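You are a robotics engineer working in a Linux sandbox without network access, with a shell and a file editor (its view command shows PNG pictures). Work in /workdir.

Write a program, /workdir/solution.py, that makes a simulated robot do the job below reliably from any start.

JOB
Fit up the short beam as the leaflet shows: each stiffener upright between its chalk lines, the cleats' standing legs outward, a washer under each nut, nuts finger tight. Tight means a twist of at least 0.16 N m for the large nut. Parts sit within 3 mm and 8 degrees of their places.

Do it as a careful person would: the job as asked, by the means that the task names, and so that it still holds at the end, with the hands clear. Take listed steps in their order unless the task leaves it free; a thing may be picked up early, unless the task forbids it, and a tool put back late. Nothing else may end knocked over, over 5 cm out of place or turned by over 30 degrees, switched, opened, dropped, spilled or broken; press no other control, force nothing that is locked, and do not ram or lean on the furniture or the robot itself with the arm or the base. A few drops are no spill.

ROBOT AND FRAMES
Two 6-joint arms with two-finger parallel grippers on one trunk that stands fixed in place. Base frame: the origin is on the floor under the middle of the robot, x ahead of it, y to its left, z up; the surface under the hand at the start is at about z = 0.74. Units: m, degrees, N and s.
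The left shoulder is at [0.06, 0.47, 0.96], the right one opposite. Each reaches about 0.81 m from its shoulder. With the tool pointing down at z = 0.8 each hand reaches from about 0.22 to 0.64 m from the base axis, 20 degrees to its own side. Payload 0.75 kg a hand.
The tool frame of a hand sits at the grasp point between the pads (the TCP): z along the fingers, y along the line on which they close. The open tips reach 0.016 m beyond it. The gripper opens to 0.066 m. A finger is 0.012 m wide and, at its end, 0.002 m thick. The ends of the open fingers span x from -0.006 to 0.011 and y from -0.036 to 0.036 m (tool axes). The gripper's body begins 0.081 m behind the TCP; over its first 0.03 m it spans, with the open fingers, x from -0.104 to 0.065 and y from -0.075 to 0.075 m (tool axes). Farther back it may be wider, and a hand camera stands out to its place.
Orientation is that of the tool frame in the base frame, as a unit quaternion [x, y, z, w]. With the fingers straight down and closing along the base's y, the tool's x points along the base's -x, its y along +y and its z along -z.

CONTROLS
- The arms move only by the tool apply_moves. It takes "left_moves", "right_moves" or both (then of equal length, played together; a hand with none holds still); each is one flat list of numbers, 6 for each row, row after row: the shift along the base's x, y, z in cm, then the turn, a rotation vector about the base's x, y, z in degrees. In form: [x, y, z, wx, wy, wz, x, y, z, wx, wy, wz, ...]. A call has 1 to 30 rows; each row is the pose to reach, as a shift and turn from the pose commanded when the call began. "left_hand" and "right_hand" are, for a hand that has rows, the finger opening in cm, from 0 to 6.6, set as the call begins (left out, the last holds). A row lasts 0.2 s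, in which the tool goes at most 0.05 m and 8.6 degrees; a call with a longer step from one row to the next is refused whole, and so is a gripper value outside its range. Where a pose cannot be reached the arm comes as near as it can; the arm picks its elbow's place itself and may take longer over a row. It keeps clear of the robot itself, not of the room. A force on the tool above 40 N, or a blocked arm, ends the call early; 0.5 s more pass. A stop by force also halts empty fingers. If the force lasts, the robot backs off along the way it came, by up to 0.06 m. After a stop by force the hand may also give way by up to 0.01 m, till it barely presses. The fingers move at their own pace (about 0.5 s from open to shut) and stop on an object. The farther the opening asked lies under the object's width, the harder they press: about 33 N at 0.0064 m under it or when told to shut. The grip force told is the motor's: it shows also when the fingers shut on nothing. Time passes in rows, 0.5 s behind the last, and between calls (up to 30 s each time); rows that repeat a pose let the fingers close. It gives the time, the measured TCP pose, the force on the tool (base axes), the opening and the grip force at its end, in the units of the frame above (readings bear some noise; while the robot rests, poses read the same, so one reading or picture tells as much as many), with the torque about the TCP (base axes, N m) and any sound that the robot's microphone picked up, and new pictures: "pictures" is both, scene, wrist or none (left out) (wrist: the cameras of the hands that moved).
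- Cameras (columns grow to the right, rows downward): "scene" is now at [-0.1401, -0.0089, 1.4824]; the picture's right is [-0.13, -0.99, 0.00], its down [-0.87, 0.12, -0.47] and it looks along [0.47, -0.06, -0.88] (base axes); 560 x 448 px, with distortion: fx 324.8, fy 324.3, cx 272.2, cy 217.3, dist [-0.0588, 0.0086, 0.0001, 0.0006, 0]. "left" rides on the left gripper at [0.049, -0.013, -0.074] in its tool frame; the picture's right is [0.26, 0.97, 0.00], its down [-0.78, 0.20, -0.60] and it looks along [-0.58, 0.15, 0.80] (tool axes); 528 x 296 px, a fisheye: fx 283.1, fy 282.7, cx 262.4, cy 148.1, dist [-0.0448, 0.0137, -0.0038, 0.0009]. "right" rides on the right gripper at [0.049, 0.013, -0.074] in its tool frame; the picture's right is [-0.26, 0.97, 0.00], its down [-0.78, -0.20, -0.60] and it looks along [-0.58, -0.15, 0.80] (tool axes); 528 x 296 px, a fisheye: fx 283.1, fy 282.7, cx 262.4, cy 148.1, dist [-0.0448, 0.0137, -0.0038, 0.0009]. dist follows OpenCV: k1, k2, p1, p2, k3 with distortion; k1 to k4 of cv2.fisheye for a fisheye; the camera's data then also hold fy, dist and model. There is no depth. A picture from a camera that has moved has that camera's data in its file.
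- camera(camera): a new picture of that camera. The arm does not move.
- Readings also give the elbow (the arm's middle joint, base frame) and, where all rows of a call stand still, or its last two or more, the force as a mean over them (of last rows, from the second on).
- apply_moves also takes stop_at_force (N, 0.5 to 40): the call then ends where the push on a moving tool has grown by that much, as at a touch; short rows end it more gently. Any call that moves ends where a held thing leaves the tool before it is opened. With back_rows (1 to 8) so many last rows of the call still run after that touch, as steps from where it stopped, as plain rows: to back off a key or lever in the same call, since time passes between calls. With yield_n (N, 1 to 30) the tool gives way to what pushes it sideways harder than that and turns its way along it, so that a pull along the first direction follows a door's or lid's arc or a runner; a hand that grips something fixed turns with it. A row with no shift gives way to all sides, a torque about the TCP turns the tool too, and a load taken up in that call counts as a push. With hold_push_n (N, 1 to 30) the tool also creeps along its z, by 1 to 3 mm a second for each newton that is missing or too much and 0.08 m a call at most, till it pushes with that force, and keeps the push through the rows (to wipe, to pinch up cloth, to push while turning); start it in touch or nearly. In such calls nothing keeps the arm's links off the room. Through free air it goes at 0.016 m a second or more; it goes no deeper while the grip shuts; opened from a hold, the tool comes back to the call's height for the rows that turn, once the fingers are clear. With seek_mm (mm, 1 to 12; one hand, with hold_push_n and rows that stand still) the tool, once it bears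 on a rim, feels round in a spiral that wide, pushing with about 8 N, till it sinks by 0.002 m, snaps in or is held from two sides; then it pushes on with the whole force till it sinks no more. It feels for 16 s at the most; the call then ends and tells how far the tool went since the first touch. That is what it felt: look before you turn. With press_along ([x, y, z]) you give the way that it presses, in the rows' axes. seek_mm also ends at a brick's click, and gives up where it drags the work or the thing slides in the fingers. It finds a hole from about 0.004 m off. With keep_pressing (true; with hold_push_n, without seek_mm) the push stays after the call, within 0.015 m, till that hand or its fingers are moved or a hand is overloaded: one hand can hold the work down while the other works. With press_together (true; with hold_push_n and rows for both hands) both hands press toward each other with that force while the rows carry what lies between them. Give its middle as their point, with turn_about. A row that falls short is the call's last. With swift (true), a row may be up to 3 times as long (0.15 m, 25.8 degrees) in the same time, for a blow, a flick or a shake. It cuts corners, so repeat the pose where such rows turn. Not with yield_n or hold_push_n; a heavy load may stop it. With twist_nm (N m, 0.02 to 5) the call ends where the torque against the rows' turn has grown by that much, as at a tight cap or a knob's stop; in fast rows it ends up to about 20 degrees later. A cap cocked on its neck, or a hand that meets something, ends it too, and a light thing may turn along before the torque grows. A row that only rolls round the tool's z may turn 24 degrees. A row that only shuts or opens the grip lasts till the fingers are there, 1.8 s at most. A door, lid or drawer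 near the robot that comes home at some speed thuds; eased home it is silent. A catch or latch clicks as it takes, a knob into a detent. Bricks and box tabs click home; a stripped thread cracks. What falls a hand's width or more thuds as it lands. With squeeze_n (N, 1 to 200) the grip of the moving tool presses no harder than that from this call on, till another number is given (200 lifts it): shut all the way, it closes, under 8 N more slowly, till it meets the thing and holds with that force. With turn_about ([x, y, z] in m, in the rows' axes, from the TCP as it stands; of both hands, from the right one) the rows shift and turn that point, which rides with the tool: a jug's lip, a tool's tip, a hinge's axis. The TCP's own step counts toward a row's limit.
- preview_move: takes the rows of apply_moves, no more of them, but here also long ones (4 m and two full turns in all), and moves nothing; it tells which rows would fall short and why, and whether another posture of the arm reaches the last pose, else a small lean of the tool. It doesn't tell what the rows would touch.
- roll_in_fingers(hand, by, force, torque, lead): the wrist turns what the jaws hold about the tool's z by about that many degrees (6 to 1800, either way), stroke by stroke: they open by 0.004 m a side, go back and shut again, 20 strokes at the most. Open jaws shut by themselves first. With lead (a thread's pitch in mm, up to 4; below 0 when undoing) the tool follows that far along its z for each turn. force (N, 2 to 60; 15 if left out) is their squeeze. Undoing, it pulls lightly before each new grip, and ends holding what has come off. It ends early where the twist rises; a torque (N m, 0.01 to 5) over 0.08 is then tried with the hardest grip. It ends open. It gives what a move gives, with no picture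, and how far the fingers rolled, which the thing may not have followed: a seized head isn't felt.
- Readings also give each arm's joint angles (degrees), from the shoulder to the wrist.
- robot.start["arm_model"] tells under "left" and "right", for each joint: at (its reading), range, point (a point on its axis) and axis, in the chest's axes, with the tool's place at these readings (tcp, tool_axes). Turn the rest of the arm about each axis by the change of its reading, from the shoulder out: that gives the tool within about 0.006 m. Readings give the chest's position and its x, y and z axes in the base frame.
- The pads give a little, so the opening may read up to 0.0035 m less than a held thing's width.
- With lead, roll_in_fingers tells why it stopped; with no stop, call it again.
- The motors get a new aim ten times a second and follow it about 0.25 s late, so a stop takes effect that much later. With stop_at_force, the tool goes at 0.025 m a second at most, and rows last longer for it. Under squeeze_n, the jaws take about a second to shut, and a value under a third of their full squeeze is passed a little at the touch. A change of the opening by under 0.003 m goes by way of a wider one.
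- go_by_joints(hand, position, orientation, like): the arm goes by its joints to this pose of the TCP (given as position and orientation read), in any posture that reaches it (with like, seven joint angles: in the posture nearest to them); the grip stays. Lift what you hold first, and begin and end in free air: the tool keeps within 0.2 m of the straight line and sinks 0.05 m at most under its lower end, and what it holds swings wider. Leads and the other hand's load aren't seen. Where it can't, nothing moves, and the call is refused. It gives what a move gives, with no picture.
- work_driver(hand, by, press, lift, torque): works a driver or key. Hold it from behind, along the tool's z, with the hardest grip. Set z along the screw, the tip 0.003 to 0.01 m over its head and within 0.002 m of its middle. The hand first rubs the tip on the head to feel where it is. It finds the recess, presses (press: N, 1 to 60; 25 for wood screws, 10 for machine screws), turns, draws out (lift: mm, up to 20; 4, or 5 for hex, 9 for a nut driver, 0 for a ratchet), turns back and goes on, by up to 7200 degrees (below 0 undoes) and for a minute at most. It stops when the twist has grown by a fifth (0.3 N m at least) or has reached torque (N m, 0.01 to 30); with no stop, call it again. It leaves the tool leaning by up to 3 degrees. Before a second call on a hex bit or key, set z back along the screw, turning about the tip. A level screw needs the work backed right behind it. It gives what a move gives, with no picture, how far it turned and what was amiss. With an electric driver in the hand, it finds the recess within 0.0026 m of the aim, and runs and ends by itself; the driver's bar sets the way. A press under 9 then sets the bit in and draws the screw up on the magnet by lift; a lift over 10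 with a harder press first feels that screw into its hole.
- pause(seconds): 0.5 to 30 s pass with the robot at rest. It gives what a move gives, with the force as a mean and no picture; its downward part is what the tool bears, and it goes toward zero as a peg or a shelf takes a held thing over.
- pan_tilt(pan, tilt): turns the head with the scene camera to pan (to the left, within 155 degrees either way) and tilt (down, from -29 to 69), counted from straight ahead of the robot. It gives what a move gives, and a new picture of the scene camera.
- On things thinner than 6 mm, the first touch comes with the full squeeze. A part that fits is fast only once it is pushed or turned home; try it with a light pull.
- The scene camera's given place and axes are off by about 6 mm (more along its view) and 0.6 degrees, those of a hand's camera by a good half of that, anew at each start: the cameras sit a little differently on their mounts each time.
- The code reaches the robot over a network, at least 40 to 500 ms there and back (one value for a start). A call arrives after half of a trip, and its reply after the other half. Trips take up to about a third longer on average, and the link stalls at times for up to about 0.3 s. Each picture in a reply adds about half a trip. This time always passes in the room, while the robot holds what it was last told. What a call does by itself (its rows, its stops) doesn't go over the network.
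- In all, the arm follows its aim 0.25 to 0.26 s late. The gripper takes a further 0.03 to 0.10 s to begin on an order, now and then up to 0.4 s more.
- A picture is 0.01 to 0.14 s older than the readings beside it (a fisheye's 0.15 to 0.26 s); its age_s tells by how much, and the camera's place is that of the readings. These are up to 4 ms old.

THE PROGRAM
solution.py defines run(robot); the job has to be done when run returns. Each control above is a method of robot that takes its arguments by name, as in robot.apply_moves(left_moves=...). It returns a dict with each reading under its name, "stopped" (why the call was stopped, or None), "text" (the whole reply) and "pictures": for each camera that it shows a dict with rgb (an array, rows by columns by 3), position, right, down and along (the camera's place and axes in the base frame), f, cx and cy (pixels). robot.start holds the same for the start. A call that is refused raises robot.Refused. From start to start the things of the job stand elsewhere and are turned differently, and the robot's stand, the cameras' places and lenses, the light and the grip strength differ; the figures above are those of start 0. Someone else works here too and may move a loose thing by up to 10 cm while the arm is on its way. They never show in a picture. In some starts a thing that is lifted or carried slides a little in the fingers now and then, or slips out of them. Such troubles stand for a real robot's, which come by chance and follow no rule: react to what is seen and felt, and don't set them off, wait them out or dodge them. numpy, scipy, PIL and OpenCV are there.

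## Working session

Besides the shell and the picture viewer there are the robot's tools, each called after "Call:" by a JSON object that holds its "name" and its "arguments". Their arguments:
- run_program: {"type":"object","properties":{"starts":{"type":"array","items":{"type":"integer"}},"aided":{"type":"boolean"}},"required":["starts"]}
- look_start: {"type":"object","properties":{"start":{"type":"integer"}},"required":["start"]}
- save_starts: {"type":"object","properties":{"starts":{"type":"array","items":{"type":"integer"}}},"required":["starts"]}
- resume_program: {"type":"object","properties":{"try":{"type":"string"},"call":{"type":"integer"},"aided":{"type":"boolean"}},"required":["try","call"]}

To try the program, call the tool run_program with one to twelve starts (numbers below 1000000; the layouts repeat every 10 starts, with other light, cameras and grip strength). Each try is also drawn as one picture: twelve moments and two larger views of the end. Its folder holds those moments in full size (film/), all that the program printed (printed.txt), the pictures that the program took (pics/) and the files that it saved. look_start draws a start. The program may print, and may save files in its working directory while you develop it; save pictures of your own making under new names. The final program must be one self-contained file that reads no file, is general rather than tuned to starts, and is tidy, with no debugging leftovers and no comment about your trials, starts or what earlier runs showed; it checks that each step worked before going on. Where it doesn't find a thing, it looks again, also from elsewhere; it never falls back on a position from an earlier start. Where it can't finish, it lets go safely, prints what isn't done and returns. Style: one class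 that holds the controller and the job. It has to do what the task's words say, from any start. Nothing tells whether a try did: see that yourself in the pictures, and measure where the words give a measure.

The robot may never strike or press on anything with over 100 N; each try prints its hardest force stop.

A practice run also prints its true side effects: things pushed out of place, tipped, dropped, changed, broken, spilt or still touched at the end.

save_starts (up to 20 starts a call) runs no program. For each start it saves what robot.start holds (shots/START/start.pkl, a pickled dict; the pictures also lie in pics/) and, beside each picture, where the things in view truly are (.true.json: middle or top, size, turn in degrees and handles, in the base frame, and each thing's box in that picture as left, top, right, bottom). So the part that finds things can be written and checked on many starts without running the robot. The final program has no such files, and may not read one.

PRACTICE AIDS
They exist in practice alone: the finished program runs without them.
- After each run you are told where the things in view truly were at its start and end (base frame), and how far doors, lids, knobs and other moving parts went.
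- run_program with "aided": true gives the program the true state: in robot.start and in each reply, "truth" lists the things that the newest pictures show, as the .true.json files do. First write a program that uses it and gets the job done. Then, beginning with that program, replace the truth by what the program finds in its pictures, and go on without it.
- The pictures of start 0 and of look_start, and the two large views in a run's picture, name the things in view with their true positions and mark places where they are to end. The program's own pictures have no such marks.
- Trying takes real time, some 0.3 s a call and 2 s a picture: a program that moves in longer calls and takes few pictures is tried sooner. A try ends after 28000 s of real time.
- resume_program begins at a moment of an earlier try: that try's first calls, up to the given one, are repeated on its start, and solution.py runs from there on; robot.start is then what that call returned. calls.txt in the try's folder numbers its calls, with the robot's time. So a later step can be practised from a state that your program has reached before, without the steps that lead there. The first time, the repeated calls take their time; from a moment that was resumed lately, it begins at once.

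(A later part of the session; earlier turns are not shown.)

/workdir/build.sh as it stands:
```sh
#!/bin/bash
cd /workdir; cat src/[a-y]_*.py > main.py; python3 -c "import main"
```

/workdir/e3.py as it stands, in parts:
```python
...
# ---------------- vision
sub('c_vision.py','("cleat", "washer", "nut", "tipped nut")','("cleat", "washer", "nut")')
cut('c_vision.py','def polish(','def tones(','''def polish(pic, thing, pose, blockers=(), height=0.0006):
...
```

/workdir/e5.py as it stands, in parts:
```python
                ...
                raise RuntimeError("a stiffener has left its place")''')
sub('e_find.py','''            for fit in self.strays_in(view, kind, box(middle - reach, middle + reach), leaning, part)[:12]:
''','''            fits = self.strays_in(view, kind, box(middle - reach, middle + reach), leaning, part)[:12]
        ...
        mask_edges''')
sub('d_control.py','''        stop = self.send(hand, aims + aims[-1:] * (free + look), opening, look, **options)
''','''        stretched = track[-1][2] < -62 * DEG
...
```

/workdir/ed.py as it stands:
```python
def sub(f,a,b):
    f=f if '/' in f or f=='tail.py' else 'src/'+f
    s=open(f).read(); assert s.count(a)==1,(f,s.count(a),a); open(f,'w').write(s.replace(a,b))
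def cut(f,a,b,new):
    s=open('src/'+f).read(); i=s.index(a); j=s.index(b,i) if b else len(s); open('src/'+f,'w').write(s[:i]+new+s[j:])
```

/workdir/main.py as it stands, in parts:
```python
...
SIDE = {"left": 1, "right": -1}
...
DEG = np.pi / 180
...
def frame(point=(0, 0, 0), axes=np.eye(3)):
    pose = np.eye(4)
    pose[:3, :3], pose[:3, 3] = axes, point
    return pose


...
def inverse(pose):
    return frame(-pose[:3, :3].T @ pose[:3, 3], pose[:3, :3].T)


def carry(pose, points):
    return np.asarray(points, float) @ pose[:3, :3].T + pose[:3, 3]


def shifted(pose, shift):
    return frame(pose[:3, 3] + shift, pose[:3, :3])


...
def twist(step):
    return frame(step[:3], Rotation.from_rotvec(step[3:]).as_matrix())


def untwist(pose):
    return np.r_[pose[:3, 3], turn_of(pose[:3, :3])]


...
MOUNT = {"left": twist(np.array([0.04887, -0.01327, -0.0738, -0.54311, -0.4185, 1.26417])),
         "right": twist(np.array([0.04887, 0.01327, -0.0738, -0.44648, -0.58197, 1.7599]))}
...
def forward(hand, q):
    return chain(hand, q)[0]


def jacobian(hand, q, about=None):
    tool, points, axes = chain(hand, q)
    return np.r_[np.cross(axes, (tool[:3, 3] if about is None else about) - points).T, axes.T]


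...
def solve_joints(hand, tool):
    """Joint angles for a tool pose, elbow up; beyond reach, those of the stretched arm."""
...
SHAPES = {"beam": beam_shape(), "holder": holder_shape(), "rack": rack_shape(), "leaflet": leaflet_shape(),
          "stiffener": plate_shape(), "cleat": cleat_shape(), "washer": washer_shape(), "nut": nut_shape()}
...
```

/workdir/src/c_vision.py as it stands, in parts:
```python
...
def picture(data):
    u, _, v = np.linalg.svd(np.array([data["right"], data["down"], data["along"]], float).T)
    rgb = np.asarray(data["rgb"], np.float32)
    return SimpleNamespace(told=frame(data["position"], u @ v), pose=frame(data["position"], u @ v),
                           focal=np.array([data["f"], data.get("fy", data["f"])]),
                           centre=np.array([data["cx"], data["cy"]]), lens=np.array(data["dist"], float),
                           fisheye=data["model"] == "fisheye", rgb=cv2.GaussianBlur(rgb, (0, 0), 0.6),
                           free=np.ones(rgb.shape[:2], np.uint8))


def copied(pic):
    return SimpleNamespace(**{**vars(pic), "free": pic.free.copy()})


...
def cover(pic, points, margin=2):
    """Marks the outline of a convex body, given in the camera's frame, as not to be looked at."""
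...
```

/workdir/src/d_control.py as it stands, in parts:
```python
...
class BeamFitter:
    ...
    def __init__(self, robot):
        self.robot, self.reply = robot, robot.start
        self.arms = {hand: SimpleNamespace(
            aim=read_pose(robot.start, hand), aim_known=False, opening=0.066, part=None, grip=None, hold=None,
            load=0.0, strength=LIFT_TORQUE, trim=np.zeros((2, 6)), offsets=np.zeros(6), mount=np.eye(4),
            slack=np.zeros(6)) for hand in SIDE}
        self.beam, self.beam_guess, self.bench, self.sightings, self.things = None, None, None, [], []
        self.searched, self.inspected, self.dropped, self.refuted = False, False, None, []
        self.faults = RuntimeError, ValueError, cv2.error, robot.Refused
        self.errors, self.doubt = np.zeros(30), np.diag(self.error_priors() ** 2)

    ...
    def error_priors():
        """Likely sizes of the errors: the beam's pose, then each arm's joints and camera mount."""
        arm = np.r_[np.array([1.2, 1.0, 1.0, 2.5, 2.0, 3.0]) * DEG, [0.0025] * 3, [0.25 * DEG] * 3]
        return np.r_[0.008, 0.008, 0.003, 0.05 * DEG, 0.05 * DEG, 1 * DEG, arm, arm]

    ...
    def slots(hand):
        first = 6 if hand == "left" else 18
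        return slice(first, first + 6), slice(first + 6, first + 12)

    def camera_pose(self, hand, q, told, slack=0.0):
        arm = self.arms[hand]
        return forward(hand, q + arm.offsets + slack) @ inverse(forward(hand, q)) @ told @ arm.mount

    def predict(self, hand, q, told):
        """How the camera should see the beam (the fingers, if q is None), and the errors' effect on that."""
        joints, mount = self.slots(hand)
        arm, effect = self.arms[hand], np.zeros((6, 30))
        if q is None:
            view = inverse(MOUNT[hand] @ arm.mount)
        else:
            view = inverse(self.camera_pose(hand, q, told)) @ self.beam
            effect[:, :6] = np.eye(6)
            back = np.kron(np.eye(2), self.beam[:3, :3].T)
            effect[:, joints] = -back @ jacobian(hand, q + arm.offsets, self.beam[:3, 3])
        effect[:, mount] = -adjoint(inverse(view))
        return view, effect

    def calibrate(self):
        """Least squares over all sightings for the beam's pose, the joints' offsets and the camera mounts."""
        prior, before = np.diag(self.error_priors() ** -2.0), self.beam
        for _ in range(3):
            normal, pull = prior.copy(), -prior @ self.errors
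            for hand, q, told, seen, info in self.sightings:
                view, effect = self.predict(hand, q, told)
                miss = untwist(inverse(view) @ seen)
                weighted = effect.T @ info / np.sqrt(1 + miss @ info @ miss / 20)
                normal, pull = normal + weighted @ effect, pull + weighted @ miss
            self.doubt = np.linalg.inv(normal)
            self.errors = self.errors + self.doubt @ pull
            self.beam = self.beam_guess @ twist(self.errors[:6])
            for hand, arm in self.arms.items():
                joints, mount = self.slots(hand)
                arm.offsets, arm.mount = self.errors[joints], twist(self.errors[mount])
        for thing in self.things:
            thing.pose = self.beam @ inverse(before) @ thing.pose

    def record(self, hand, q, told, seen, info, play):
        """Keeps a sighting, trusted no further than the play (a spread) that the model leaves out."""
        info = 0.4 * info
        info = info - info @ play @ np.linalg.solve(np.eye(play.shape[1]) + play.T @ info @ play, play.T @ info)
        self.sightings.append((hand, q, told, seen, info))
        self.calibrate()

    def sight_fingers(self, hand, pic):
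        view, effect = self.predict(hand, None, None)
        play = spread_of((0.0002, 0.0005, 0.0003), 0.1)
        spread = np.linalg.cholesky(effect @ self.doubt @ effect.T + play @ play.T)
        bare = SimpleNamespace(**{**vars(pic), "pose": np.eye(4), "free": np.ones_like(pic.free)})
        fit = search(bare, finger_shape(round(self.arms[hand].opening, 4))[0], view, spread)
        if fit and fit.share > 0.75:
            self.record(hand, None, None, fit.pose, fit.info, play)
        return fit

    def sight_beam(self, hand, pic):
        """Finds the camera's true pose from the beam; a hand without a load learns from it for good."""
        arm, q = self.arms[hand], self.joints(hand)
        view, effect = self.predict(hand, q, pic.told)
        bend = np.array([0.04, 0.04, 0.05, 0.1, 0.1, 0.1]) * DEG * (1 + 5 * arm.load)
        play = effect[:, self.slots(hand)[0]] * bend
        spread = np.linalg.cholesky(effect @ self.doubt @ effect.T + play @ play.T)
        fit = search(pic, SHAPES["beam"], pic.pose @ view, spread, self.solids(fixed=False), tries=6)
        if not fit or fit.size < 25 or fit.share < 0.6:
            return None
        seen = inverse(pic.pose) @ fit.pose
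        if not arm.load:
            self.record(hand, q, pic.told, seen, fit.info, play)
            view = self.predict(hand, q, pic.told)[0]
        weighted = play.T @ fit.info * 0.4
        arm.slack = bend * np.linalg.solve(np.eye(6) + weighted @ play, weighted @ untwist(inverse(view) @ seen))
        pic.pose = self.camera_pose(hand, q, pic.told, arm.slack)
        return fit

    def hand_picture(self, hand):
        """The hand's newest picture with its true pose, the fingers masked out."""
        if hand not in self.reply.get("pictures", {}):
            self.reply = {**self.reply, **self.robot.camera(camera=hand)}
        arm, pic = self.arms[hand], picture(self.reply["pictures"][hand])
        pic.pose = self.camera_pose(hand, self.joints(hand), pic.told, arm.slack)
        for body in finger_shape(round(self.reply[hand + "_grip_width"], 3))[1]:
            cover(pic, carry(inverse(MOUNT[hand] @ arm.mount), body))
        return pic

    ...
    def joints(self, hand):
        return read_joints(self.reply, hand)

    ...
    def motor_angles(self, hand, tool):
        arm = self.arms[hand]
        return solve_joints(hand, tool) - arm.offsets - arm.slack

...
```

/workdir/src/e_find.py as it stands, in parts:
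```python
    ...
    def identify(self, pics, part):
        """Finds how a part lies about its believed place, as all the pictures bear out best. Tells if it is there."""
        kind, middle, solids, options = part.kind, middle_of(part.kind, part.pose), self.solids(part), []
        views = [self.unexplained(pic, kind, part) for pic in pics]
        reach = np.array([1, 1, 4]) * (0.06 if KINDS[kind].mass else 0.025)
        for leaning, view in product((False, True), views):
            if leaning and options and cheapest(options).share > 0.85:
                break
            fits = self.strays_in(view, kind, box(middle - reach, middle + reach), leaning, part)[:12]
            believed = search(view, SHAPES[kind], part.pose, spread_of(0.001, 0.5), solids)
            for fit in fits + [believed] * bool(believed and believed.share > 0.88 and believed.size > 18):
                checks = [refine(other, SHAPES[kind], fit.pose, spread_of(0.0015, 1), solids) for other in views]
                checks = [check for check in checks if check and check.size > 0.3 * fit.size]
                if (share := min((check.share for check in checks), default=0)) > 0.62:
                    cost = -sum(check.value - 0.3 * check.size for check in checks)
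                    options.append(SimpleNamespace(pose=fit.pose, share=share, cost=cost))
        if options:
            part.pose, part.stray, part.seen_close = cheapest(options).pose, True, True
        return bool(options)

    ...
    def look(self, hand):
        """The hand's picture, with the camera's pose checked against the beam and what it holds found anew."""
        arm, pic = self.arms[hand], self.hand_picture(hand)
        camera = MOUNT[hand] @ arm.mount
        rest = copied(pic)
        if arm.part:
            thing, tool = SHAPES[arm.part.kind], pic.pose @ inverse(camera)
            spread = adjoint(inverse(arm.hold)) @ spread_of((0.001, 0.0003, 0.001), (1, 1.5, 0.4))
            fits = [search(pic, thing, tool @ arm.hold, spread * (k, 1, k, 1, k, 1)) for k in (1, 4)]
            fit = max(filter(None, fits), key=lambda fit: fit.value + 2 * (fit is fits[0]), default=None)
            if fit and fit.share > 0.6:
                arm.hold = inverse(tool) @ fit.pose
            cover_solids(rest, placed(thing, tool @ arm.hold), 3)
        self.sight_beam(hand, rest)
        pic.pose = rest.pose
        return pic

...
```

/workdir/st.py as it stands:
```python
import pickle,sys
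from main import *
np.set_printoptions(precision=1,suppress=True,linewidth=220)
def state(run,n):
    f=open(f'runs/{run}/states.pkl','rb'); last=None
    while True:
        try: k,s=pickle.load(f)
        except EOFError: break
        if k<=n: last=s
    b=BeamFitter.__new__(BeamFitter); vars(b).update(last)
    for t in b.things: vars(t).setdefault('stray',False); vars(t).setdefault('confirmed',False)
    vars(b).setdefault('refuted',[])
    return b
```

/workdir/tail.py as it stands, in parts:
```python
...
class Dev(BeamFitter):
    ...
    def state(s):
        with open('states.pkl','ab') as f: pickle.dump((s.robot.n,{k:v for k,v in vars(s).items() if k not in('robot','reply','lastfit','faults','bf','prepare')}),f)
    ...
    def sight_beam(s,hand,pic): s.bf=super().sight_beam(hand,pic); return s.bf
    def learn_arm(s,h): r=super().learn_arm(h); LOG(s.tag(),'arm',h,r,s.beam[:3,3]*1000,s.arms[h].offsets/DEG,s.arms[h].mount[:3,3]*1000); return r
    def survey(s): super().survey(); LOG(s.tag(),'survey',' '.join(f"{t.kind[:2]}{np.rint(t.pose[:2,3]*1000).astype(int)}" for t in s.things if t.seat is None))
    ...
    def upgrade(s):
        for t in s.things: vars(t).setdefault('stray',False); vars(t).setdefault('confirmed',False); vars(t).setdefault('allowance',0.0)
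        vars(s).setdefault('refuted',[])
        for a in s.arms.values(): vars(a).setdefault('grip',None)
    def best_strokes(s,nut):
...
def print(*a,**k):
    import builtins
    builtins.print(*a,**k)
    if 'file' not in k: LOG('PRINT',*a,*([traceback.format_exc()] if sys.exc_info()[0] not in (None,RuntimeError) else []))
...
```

```bash
cd /workdir && python3 - <<'EOF'
from ed import *
sub('c_vision.py','''    return SimpleNamespace(told=frame(data["position"], u @ v), pose=frame(data["position"], u @ v),
                           focal=np.array([data["f"], data.get("fy", data["f"])]),
''','''    return SimpleNamespace(pose=frame(data["position"], u @ v), focal=np.array([data["f"], data.get("fy", data["f"])]),
''')
f='d_control.py'
sub(f,'''            slack=np.zeros(6)) for hand in SIDE}''','''            base=np.zeros(3), slack=np.zeros(6)) for hand in SIDE}''')
sub(f,'self.errors, self.doubt = np.zeros(30),','self.errors, self.doubt = np.zeros(36),')
sub(f,'''then each arm's joints and camera mount."""
        arm = np.r_[np.array([1.2, 1.0, 1.0, 2.5, 2.0, 3.0]) * DEG, [0.0025] * 3, [0.25 * DEG] * 3]''',
'''then each arm's joints, camera mount and base."""
        mount = 0.0025, 0.0025, 0.004, 0.25 * DEG, 0.25 * DEG, 0.25 * DEG
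        arm = np.r_[np.array([1.2, 1.0, 1.0, 2.5, 2.0, 3.0]) * DEG, mount, 0.0012, 0.0012, 0.0004]''')
sub(f,'''        first = 6 if hand == "left" else 18
        return slice(first, first + 6), slice(first + 6, first + 12)

    def camera_pose(self, hand, q, told, slack=0.0):
        arm = self.arms[hand]
        return forward(hand, q + arm.offsets + slack) @ inverse(forward(hand, q)) @ told @ arm.mount

    def predict(self, hand, q, told):''','''        first = 6 if hand == "left" else 21
        return slice(first, first + 6), slice(first + 6, first + 12), slice(first + 12, first + 15)

    def tool_at(self, hand, q):
        arm = self.arms[hand]
        return shifted(forward(hand, q + arm.offsets), arm.base)

    def mount(self, hand):
        return MOUNT[hand] @ self.arms[hand].mount

    def predict(self, hand, q):''')
sub(f,'''        joints, mount = self.slots(hand)
        arm, effect = self.arms[hand], np.zeros((6, 30))
        if q is None:
            view = inverse(MOUNT[hand] @ arm.mount)
        else:
            view = inverse(self.camera_pose(hand, q, told)) @ self.beam
            effect[:, :6] = np.eye(6)
            back = np.kron(np.eye(2), self.beam[:3, :3].T)
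            effect[:, joints] = -back @ jacobian(hand, q + arm.offsets, self.beam[:3, 3])
''','''        joints, mount, base = self.slots(hand)
        view, effect = inverse(self.mount(hand)), np.zeros((6, len(self.errors)))
        if q is not None:
            view = view @ inverse(self.tool_at(hand, q)) @ self.beam
            back = np.kron(np.eye(2), self.beam[:3, :3].T)
            effect[:, :6], effect[:, base] = np.eye(6), -back[:, :3]
            effect[:, joints] = -back @ jacobian(hand, q + self.arms[hand].offsets, self.beam[:3, 3])
''')
sub(f,'''for the beam's pose, the joints' offsets and the camera mounts."""''','''for the beam's pose and the errors of the arms."""''')
sub(f,'''            for hand, q, told, seen, info in self.sightings:
                view, effect = self.predict(hand, q, told)''','''            for hand, q, seen, info in self.sightings:
                view, effect = self.predict(hand, q)''')
sub(f,'''                joints, mount = self.slots(hand)
                arm.offsets, arm.mount = self.errors[joints], twist(self.errors[mount])''','''                joints, mount, base = self.slots(hand)
                arm.offsets, arm.mount, arm.base = self.errors[joints], twist(self.errors[mount]), self.errors[base]''')
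sub(f,'def record(self, hand, q, told, seen,','def record(self, hand, q, seen,')
sub(f,'self.sightings.append((hand, q, told, seen, info))','self.sightings.append((hand, q, seen, info))')
sub(f,'self.predict(hand, None, None)','self.predict(hand, None)')
sub(f,'self.record(hand, None, None, fit.pose','self.record(hand, None, fit.pose')
sub(f,'view, effect = self.predict(hand, q, pic.told)','view, effect = self.predict(hand, q)')
sub(f,'self.record(hand, q, pic.told, seen,','self.record(hand, q, seen,')
sub(f,'view = self.predict(hand, q, pic.told)[0]','view = self.predict(hand, q)[0]')
sub(f,'pic.pose = self.camera_pose(hand, q, pic.told, arm.slack)','pic.pose = self.tool(hand) @ self.mount(hand)')
sub(f,'''        arm, pic = self.arms[hand], picture(self.reply["pictures"][hand])
        pic.pose = self.camera_pose(hand, self.joints(hand), pic.told, arm.slack)''','''        pic = picture(self.reply["pictures"][hand])
        pic.pose = self.tool(hand) @ self.mount(hand)''')
sub(f,'cover(pic, carry(inverse(MOUNT[hand] @ arm.mount), body))','cover(pic, carry(inverse(self.mount(hand)), body))')
sub(f,'''        arm = self.arms[hand]
        return forward(hand, self.joints(hand) + arm.offsets + arm.slack)''','''        return self.tool_at(hand, self.joints(hand) + self.arms[hand].slack)''')
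sub(f,'return solve_joints(hand, tool) - arm.offsets - arm.slack','return solve_joints(hand, shifted(tool, -arm.base)) - arm.offsets - arm.slack')
sub('e_find.py','''        camera = MOUNT[hand] @ arm.mount
        rest = copied(pic)
        if arm.part:
            thing, tool = SHAPES[arm.part.kind], pic.pose @ inverse(camera)''','''        rest = copied(pic)
        if arm.part:
            thing, tool = SHAPES[arm.part.kind], self.tool(hand)''')
sub('./tail.py','''        for a in s.arms.values(): vars(a).setdefault('grip',None)''','''        for a in s.arms.values(): vars(a).setdefault('grip',None); vars(a).setdefault('base',np.zeros(3))
        if len(s.errors)==30:
            s.errors=np.r_[s.errors[:18],0,0,0,s.errors[18:],0,0,0]; s.sightings=[(h,q,a,b) for h,q,t,a,b in s.sightings]; s.calibrate()''')
sub('./tail.py',"s.arms[h].mount[:3,3]*1000); return r","s.arms[h].mount[:3,3]*1000,s.arms[h].base*1000); return r")
sub('./st.py',"    return b","""    for a in b.arms.values(): vars(a).setdefault('base',np.zeros(3))
    if len(b.errors)==30:
        b.errors=np.r_[b.errors[:18],0,0,0,b.errors[18:],0,0,0]; b.sightings=[(h,q,a,c) for h,q,t,a,c in b.sightings]; b.calibrate()
    return b""")
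EOF
./build.sh; grep -n "offsets\|\.slack" src/*.py | cut -c1-150; cat > t40.py <<'EOF'
import sys
from st import *
for run in sys.argv[1:]:
    out=[]
    s=state(run,10**6)
    for _ in range(3): s.calibrate()
    for hand in SIDE:
        c=[];m=[]
        for h,q,seen,info in s.sightings:
            if h==hand and q is not None:
                miss=untwist(inverse(s.predict(h,q)[0])@seen); c.append(miss@info@miss)
        out.append(f"{hand[0]} n{len(c)} mean{np.mean(c):.1f} med{np.median(c):.1f} base{s.arms[hand].base*1000}")
    print(run,*out,f"z{s.beam[2,3]*1000:.1f}")
EOF
OMP_NUM_THREADS=1 python3 t40.py 030_start6{0,1,2,3,4,6,7,9} 030_start76 030_start77
```

```text
src/b_shapes.py:269:    offsets, turns = {"stiffener": ((0, -0.01, -0.02), (0,)), "cleat": ((0, -0.008), (0, 180))}.get(kind, ((0,), (0,)))
src/b_shapes.py:272:        offsets = (0.003,)
src/b_shapes.py:275:        offsets, turns = {"stiffener": ((0, -0.03, 0.03), (0,)), "nut": ((0, -0.003, -0.005), (0,)),
src/b_shapes.py:278:    for hand, tilt, along, turn in product(SIDE, tilts, offsets, turns):
src/c_vision.py:278:    size, offsets, found = SHAPES[kind].edges[:, :2].max(0), cell * (np.indices((87, 87)).T - 43)[..., ::-1], []
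src/c_vision.py:280:        beyond = (np.abs(offsets @ rot_z(yaw)[:2, :2]) - size).max(2)
src/d_control.py:23:            load=0.0, strength=LIFT_TORQUE, trim=np.zeros((2, 6)), offsets=np.zeros(6), mount=np.eye(4),
src/d_control.py:46:        return shifted(forward(hand, q + arm.offsets), arm.base)
src/d_control.py:59:            effect[:, joints] = -back @ jacobian(hand, q + self.arms[hand].offsets, self.beam[:3, 3])
src/d_control.py:78:                arm.offsets, arm.mount, arm.base = self.errors[joints], twist(self.errors[mount]), self.errors[base]
src/d_control.py:114:        arm.slack = bend * np.linalg.solve(np.eye(6) + weighted @ play, weighted @ untwist(inverse(view) @ seen))
src/d_control.py:145:        return self.tool_at(hand, self.joints(hand) + self.arms[hand].slack)
src/d_control.py:149:        return solve_joints(hand, shifted(tool, -arm.base)) - arm.offsets - arm.slack
030_start60 l n47 mean1.7 med1.1 base[0.  0.1 0.1] r n40 mean1.6 med1.1 base[-0.2  0.1 -0.1] z750.0
030_start61 l n43 mean1.5 med1.0 base[0.1 0.9 0.1] r n41 mean1.6 med1.4 base[-0.4 -1.1 -0.1] z751.7
030_start62 l n10 mean3.4 med3.6 base[ 0.1 -1.4 -0. ] r n11 mean1.9 med1.8 base[-0.2  1.3  0. ] z749.6
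030_start63 l n43 mean1.5 med1.1 base[-0.  -0.7  0.1] r n39 mean1.8 med1.6 base[ 0.   0.7 -0.1] z748.9
030_start64 l n60 mean1.3 med0.9 base[-0.3 -0.4  0.1] r n47 mean1.3 med1.0 base[ 0.   0.6 -0. ] z750.2
030_start66 l n74 mean1.3 med0.9 base[0.1 0.7 0.1] r n53 mean1.4 med0.8 base[-0.  -0.8 -0.1] z751.5
030_start67 l n48 mean2.1 med1.2 base[-0.3  1.6  0.2] r n70 mean1.7 med1.3 base[ 0.2 -1.3 -0.1] z749.8
030_start69 l n47 mean1.7 med1.1 base[ 0.2 -0.2  0.1] r n45 mean1.3 med0.8 base[-0.  -0.  -0.1] z749.7
030_start76 l n77 mean1.1 med0.8 base[0.1 0.9 0.2] r n52 mean1.1 med0.8 base[ 0.1 -1.  -0.2] z752.1
030_start77 l n54 mean2.0 med1.5 base[-0.3  1.2  0.2] r n76 mean2.1 med1.2 base[-0.  -1.1 -0.2] z750.7
```

```bash
cd /workdir && ls && ./build.sh && wc -l main.py src/*.py && awk 'length>120' main.py | wc -l && ls runs | tail -5
```

```text
__pycache__
a.txt
b.txt
ba.py
build.sh
cal1.pkl
cal1.py
cal2.py
cal3.pkl
cal3.py
cal4.py
dev.py
e1.py
e2.py
e3.py
e4.py
e5.py
ed.py
extra.py
fin1.py
fin2.py
first.pkl
fr1.py
geo.py
kin.py
lk.py
main.py
main_t23.py
mc_c0.txt
mc_c2.txt
mc_n0.txt
mc_n1.txt
mc_s0.txt
mc_s1.txt
mc_w.txt
mk.sh
mont.py
ovm.py
pics
pv.py
rec.py
resume.py
resumes.py
rp.py
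runs
shots
sl.sh
solution.py
src
src_bak1
src_bak2
src_bak3
src_bak4
src_bak5
src_bak6
src_bak7
src_old
src_old2
st.py
start0
t1.py
t10.py
t11.py
t12.py
t13.py
t14.py
t15.py
t16.py
t17.py
t18.py
t18.txt
t19.py
t2.py
t20.py
t21.py
t22.py
t23.py
t23_heavy.txt
t24.py
t25.py
t26.py
t27.py
t28.py
t29.py
t3.py
t30.py
t31.py
t32.py
t33.py
t34.py
t35.py
t36.py
t37.py
t38.py
t39.py
t4.py
t40.py
t5.py
t6.py
t7.py
t8.py
t9.py
tail.py
up.py
v
vis.py
x1.py
x2.py
x3.py
x4.py
  2594 main.py
   236 src/a_base.py
   362 src/b_shapes.py
   479 src/c_vision.py
   303 src/d_control.py
   336 src/e_find.py
   261 src/f_plan.py
   319 src/g_handle.py
   162 src/h_nuts.py
   136 src/i_job.py
  5188 total
0
030_start69
030_start76
030_start77
031_start65
032_start62
```

```bash
cd /workdir && cat src/d_control.py
```

```text
# ---------------------------------------------------------------- the controller and the job

PARKED = {hand: pointing((0.25, 0.47 * side, 1.02)) for hand, side in SIDE.items()}
SAFE_HEIGHT, PRESS, LIFT_TORQUE = 0.11, 0.006, 9.9
TIGHT, WRIST_FRICTION, SHORT_STROKE, FAIR_STROKE = 0.24, 0.03, 32 * DEG, 44 * DEG
VIEWS = [(-0.12, 0.17, 0.23, -25, 10, 0.066), (-0.07, 0.2, 0.18, -80, 0, 0.045), (-0.1, 0.12, 0.15, 20, 15, 0.066),
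         (-0.12, 0.1, 0.18, -30, -15, 0.03), (-0.03, 0.15, 0.135, -45, 20, 0.066)]


def cheapest(options):
    return min(options, key=lambda option: option.cost, default=None)


class BeamFitter:
    """Finds the parts, moves the arms by what the hand cameras see, and fits up the beam."""

    def __init__(self, robot):
        self.robot, self.reply = robot, robot.start
        self.arms = {hand: SimpleNamespace(
            aim=read_pose(robot.start, hand), aim_known=False, opening=0.066, part=None, grip=None, hold=None,
            load=0.0, strength=LIFT_TORQUE, trim=np.zeros((2, 6)), offsets=np.zeros(6), mount=np.eye(4),
            base=np.zeros(3), slack=np.zeros(6)) for hand in SIDE}
        self.beam, self.beam_guess, self.bench, self.sightings, self.things = None, None, None, [], []
        self.searched, self.inspected, self.dropped, self.refuted = False, False, None, []
        self.faults = RuntimeError, ValueError, cv2.error, robot.Refused
        self.errors, self.doubt = np.zeros(36), np.diag(self.error_priors() ** 2)

    # ------------------------------------------------------------ calibration

    @staticmethod
    def error_priors():
        """Likely sizes of the errors: the beam's pose, then each arm's joints, camera mount and base."""
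        mount = 0.0025, 0.0025, 0.004, 0.25 * DEG, 0.25 * DEG, 0.25 * DEG
        arm = np.r_[np.array([1.2, 1.0, 1.0, 2.5, 2.0, 3.0]) * DEG, mount, 0.0012, 0.0012, 0.0004]
        return np.r_[0.008, 0.008, 0.003, 0.05 * DEG, 0.05 * DEG, 1 * DEG, arm, arm]

    @staticmethod
    def slots(hand):
        first = 6 if hand == "left" else 21
        return slice(first, first + 6), slice(first + 6, first + 12), slice(first + 12, first + 15)

    def tool_at(self, hand, q):
        arm = self.arms[hand]
        return shifted(forward(hand, q + arm.offsets), arm.base)

    def mount(self, hand):
        return MOUNT[hand] @ self.arms[hand].mount

    def predict(self, hand, q):
        """How the camera should see the beam (the fingers, if q is None), and the errors' effect on that."""
        joints, mount, base = self.slots(hand)
        view, effect = inverse(self.mount(hand)), np.zeros((6, len(self.errors)))
        if q is not None:
            view = view @ inverse(self.tool_at(hand, q)) @ self.beam
            back = np.kron(np.eye(2), self.beam[:3, :3].T)
            effect[:, :6], effect[:, base] = np.eye(6), -back[:, :3]
            effect[:, joints] = -back @ jacobian(hand, q + self.arms[hand].offsets, self.beam[:3, 3])
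        effect[:, mount] = -adjoint(inverse(view))
        return view, effect

    def calibrate(self):
        """Least squares over all sightings for the beam's pose and the errors of the arms."""
        prior, before = np.diag(self.error_priors() ** -2.0), self.beam
        for _ in range(3):
            normal, pull = prior.copy(), -prior @ self.errors
            for hand, q, seen, info in self.sightings:
                view, effect = self.predict(hand, q)
                miss = untwist(inverse(view) @ seen)
                weighted = effect.T @ info / np.sqrt(1 + miss @ info @ miss / 20)
                normal, pull = normal + weighted @ effect, pull + weighted @ miss
            self.doubt = np.linalg.inv(normal)
            self.errors = self.errors + self.doubt @ pull
            self.beam = self.beam_guess @ twist(self.errors[:6])
            for hand, arm in self.arms.items():
                joints, mount, base = self.slots(hand)
                arm.offsets, arm.mount, arm.base = self.errors[joints], twist(self.errors[mount]), self.errors[base]
        for thing in self.things:
            thing.pose = self.beam @ inverse(before) @ thing.pose

    def record(self, hand, q, seen, info, play):
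        """Keeps a sighting, trusted no further than the play (a spread) that the model leaves out."""
        info = 0.4 * info
        info = info - info @ play @ np.linalg.solve(np.eye(play.shape[1]) + play.T @ info @ play, play.T @ info)
        self.sightings.append((hand, q, seen, info))
        self.calibrate()

    def sight_fingers(self, hand, pic):
        view, effect = self.predict(hand, None)
        play = spread_of((0.0002, 0.0005, 0.0003), 0.1)
        spread = np.linalg.cholesky(effect @ self.doubt @ effect.T + play @ play.T)
        bare = SimpleNamespace(**{**vars(pic), "pose": np.eye(4), "free": np.ones_like(pic.free)})
        fit = search(bare, finger_shape(round(self.arms[hand].opening, 4))[0], view, spread)
        if fit and fit.share > 0.75:
            self.record(hand, None, fit.pose, fit.info, play)
        return fit

    def sight_beam(self, hand, pic):
        """Finds the camera's true pose from the beam; a hand without a load learns from it for good."""
        arm, q = self.arms[hand], self.joints(hand)
        view, effect = self.predict(hand, q)
        bend = np.array([0.04, 0.04, 0.05, 0.1, 0.1, 0.1]) * DEG * (1 + 5 * arm.load)
        play = effect[:, self.slots(hand)[0]] * bend
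        spread = np.linalg.cholesky(effect @ self.doubt @ effect.T + play @ play.T)
        fit = search(pic, SHAPES["beam"], pic.pose @ view, spread, self.solids(fixed=False), tries=6)
        if not fit or fit.size < 25 or fit.share < 0.6:
            return None
        seen = inverse(pic.pose) @ fit.pose
        if not arm.load:
            self.record(hand, q, seen, fit.info, play)
            view = self.predict(hand, q)[0]
        weighted = play.T @ fit.info * 0.4
        arm.slack = bend * np.linalg.solve(np.eye(6) + weighted @ play, weighted @ untwist(inverse(view) @ seen))
        pic.pose = self.tool(hand) @ self.mount(hand)
        return fit

    def hand_picture(self, hand):
        """The hand's newest picture with its true pose, the fingers masked out."""
        if hand not in self.reply.get("pictures", {}):
            self.reply = {**self.reply, **self.robot.camera(camera=hand)}
        pic = picture(self.reply["pictures"][hand])
        pic.pose = self.tool(hand) @ self.mount(hand)
        for body in finger_shape(round(self.reply[hand + "_grip_width"], 3))[1]:
            cover(pic, carry(inverse(self.mount(hand)), body))
        return pic

    def learn_arm(self, hand):
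        """Looks at the beam and the fingers from several postures."""
        side, seen = SIDE[hand], 0
        for x, y, z, heading, tilt, opening in VIEWS:
            goal = pointing(self.beam[:3, 3] + (x, side * y, z), side * heading * DEG, tilt * DEG)
            self.move(hand, from_polar(hand, to_polar(hand, goal), 0.58), opening=opening, look=True)
            self.sight_fingers(hand, self.hand_picture(hand))
            seen += bool(self.sight_beam(hand, self.hand_picture(hand)))
        return seen >= 3

    # ------------------------------------------------------------ motion

    def joints(self, hand):
        return read_joints(self.reply, hand)

    def tool(self, hand):
        """Where the tool truly is."""
        return self.tool_at(hand, self.joints(hand) + self.arms[hand].slack)

    def motor_angles(self, hand, tool):
        arm = self.arms[hand]
        return solve_joints(hand, shifted(tool, -arm.base)) - arm.offsets - arm.slack

    def resting_aim(self, hand, q):
        """The aim at which the arm rests at these angles; after a stop the robot sets about the same."""
        return forward(hand, q - rest_band(hand, q, self.arms[hand].load).mean(0))

    def send(self, hand, aims, opening=None, look=False, swift=False, **options):
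        """Plays the aims row by row. Returns why they were stopped, or None."""
        arm, rows, last = self.arms[hand], [], self.arms[hand].aim
        pace, options = (3, {**options, "swift": True}) if swift else (1, options)
        for aim in aims:
            rows += between(last, aim, 0.048 * pace, 8.3 * DEG * pace)
            last = aim
        while rows:
            count = next((i for i, row in enumerate(rows[:30]) if np.linalg.norm(gap(arm.aim, row)[3:]) > 2.7), 30)
            part, rows = rows[:count], rows[count:]
            call = {hand + "_moves": [float(value) for row in part
                                      for value in gap(arm.aim, row) * np.repeat([100, 1 / DEG], 3)], **options}
            if opening is not None:
                call[hand + "_hand"], arm.opening, opening = round(100 * opening, 2), opening, None
            if look and not rows:
                call["pictures"] = "wrist"
            self.reply = self.robot.apply_moves(**call)
            arm.aim = part[-1]
            stop = self.reply["stopped"] or next((key for key in self.reply if "out of reach" in key), None)
            if stop:
                arm.aim, arm.aim_known = self.resting_aim(hand, self.joints(hand)), False
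                return stop
        return None

    def overloaded(self, hand, q):
        """Whether the shoulder can only hold or lower its load here, but not raise it."""
        arm = self.arms[hand]
        return arm.load > 0 and shoulder_torque(hand, q, arm.load) > arm.strength

    def track_for(self, hand, poses):
        """Motor angles from here through the poses. An overloaded shoulder stays, and the tool leans instead."""
        track = [self.joints(hand)]
        for pose in poses:
            q = self.motor_angles(hand, pose)
            if q[1] < track[-1][1] and self.overloaded(hand, track[-1]):
                q = with_shoulder_at(hand, q, track[-1][1], self.arms[hand].hold[:3, 3])
            track.append(q)
        return np.array(track)

    def follow(self, hand, poses, opening=None, wait=0, look=False, free=True, **options):
        """Leads the tool through these true poses, each joint's aim set ahead by its sag and friction.
        In free air it learns from where the arm ends up, and a stop is a fault; otherwise the stop is returned."""
        arm, start, track = self.arms[hand], self.joints(hand), self.track_for(hand, poses)
        low, high = rest_band(hand, start, arm.load) + arm.trim
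        place = np.clip((start - solve_joints(hand, arm.aim) - low) / (high - low), 0.15, 0.85)
        aims, turned = [arm.aim] * wait, start.copy()
        for previous, q in zip(track, track[1:]):
            going = np.abs(q - turned) > (0.03 if free else 0.12) * DEG
            new_place = np.where(going, q < turned, place)
            if np.abs(new_place - place)[1:3].max() > 0.4:
                low, high = rest_band(hand, previous, arm.load) + arm.trim
                aims.append(forward(hand, previous - low - new_place * (high - low)))
            place, turned = new_place, np.where(going, q, turned)
            low, high = rest_band(hand, q, arm.load) + arm.trim
            aims.append(forward(hand, q - low - place * (high - low)))
        stretched = track[-1][2] < -62 * DEG
        stop = self.send(hand, aims + aims[-1:] * (free * (1 + 5 * stretched) + look), opening, look, **options)
        if stop and "blocked" in stop and (torque := shoulder_torque(hand, self.joints(hand), arm.load)) > 9:
            arm.strength = min(arm.strength, torque - 0.2)
        if free and stop:
            raise RuntimeError(f"the {hand} arm's move ended early: {stop}")
        if free:
            miss = gap(forward(hand, track[-1]), forward(hand, self.joints(hand)))[:3]
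            lever = jacobian(hand, track[-1])[:3, :3]
            share = np.linalg.solve(lever.T @ lever + 0.006 * np.eye(3), lever.T @ miss)
            for joint in np.flatnonzero(np.isin(place[:3], (0, 1)) & (np.linalg.norm(miss) < 0.008)):
                arm.trim[int(place[joint]), joint] += 0.35 * share[joint]
            arm.trim += np.outer([-0.5, 0.5], np.maximum(arm.trim[0] - arm.trim[1] - 0.6 * (high - low), 0))
        return stop

    def move(self, hand, goal, stride=0.03, **options):
        return self.follow(hand, between(self.tool(hand), goal, stride), **options)

    def settle(self, hand, goal, within=0.0007, tries=4):
        """Creeps onto a pose in free air."""
        for _ in range(tries):
            miss = gap(*(forward(hand, q) for q in self.track_for(hand, [goal])))
            if np.linalg.norm(miss[:3] * (1, 1, 0.5)) < within and np.linalg.norm(miss[3:]) < 0.7 * DEG:
                return
            self.follow(hand, [goal])

    def relax(self, hand, opening):
        """Lets the arm bear only itself and press on nothing, then opens the fingers."""
        arm = self.arms[hand]
        arm.load = 0.0
        self.send(hand, [self.resting_aim(hand, self.joints(hand))])
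        self.send(hand, [arm.aim], opening)

    def jump(self, hand, goal):
        """Goes to a pose by the joints, after which the arm's aim is known exactly."""
        arm, aim = self.arms[hand], self.resting_aim(hand, self.motor_angles(hand, goal))
        self.reply = self.robot.go_by_joints(hand=hand, position=aim[:3, 3].tolist(),
                                             orientation=Rotation.from_matrix(aim[:3, :3]).as_quat().tolist(),
                                             like=list(self.reply[hand + "_joint angles"]))
        arm.aim_known = not self.reply["stopped"]
        arm.aim = aim if arm.aim_known else self.resting_aim(hand, self.joints(hand))

    def bulk(self, hand):
        """The shapes that go with the hand, and their poses in the tool frame."""
        arm = self.arms[hand]
        if arm.part:
            return [(hand_shape(hand, arm.grip.width), np.eye(4)), (SHAPES[arm.part.kind], arm.hold)]
        return [(hand_shape(hand, round(arm.opening, 3)), np.eye(4))]

    def aloft(self, hand, tool):
        """The pose raised, if need be, till the hand and its load are above all that lies on the bench."""
        lowest = min(carry(tool @ pose, thing.points)[:, 2].min() for thing, pose in self.bulk(hand))
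        return shifted(tool, max(self.beam[2, 3] + SAFE_HEIGHT - lowest, 0) * UP)

    def travel(self, hand, goal, **options):
        """Rises, swings round the shoulder clear of the leaflet, and comes down on the goal."""
        arm, start = self.arms[hand], self.tool(hand)
        first, last = (to_polar(hand, self.aloft(hand, pose)) for pose in (start, goal))
        way = last - first
        count = int(max(np.linalg.norm(way[:3] * (1, max(first[0], last[0]), 1)) / 0.035,
                        np.hypot(way[1] + way[3], way[4]) / (7.5 * DEG))) + 2
        tall = [PLATFORM] + [body for thing in self.things if thing.kind == "leaflet"
                             for body in placed(SHAPES["leaflet"], thing.pose)]
        swings = []
        for pull, lift in ((0, 0), (0.04, 0), (0, 0.04), (0.08, 0.03), (0.14, 0.06)):
            swing = [from_polar(hand, first + way * share + np.sin(np.pi * share) * np.array([-pull, 0, lift, 0, 0, 0]))
                     for share in np.linspace(0, 1, count + 1)]
            swing = [from_polar(hand, to_polar(hand, self.aloft(hand, pose))) for pose in swing]
            room = min(clearance(thing, tool @ pose, tall) for tool in swing[1:-1] for thing, pose in self.bulk(hand))
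            swings.append((room, swing))
            if room > 0.01:
                break
        swing = max(swings, key=lambda option: option[0])[1]
        poses = between(start, swing[0], 0.03)
        if not arm.aim_known:
            self.follow(hand, poses, free=False)
            self.jump(hand, self.tool(hand))
            poses = []
        self.follow(hand, poses + swing + between(swing[-1], goal, 0.03), **options)

    def hop(self, hand, goal, **options):
        """Takes a load low and straight to a goal that is near and freely reached, else travels there."""
        start, solids = self.tool(hand), self.solids()
        raised = shifted(start, 0.025 * UP)
        poses = between(raised, goal, 0.015)
        free = (self.strain(hand, tool) < 1 and clearance(thing, tool @ pose, solids) > 0.006
                for tool in poses for thing, pose in self.bulk(hand))
        if apart(start, goal) < 0.12 and all(free):
            return self.follow(hand, between(start, raised, 0.01) + poses, **options)
        return self.travel(hand, goal, **options)

    def park(self, hand):
        if np.linalg.norm(self.tool(hand)[:3, 3] - PARKED[hand][:3, 3]) > 0.03:
            self.travel(hand, PARKED[hand])
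```

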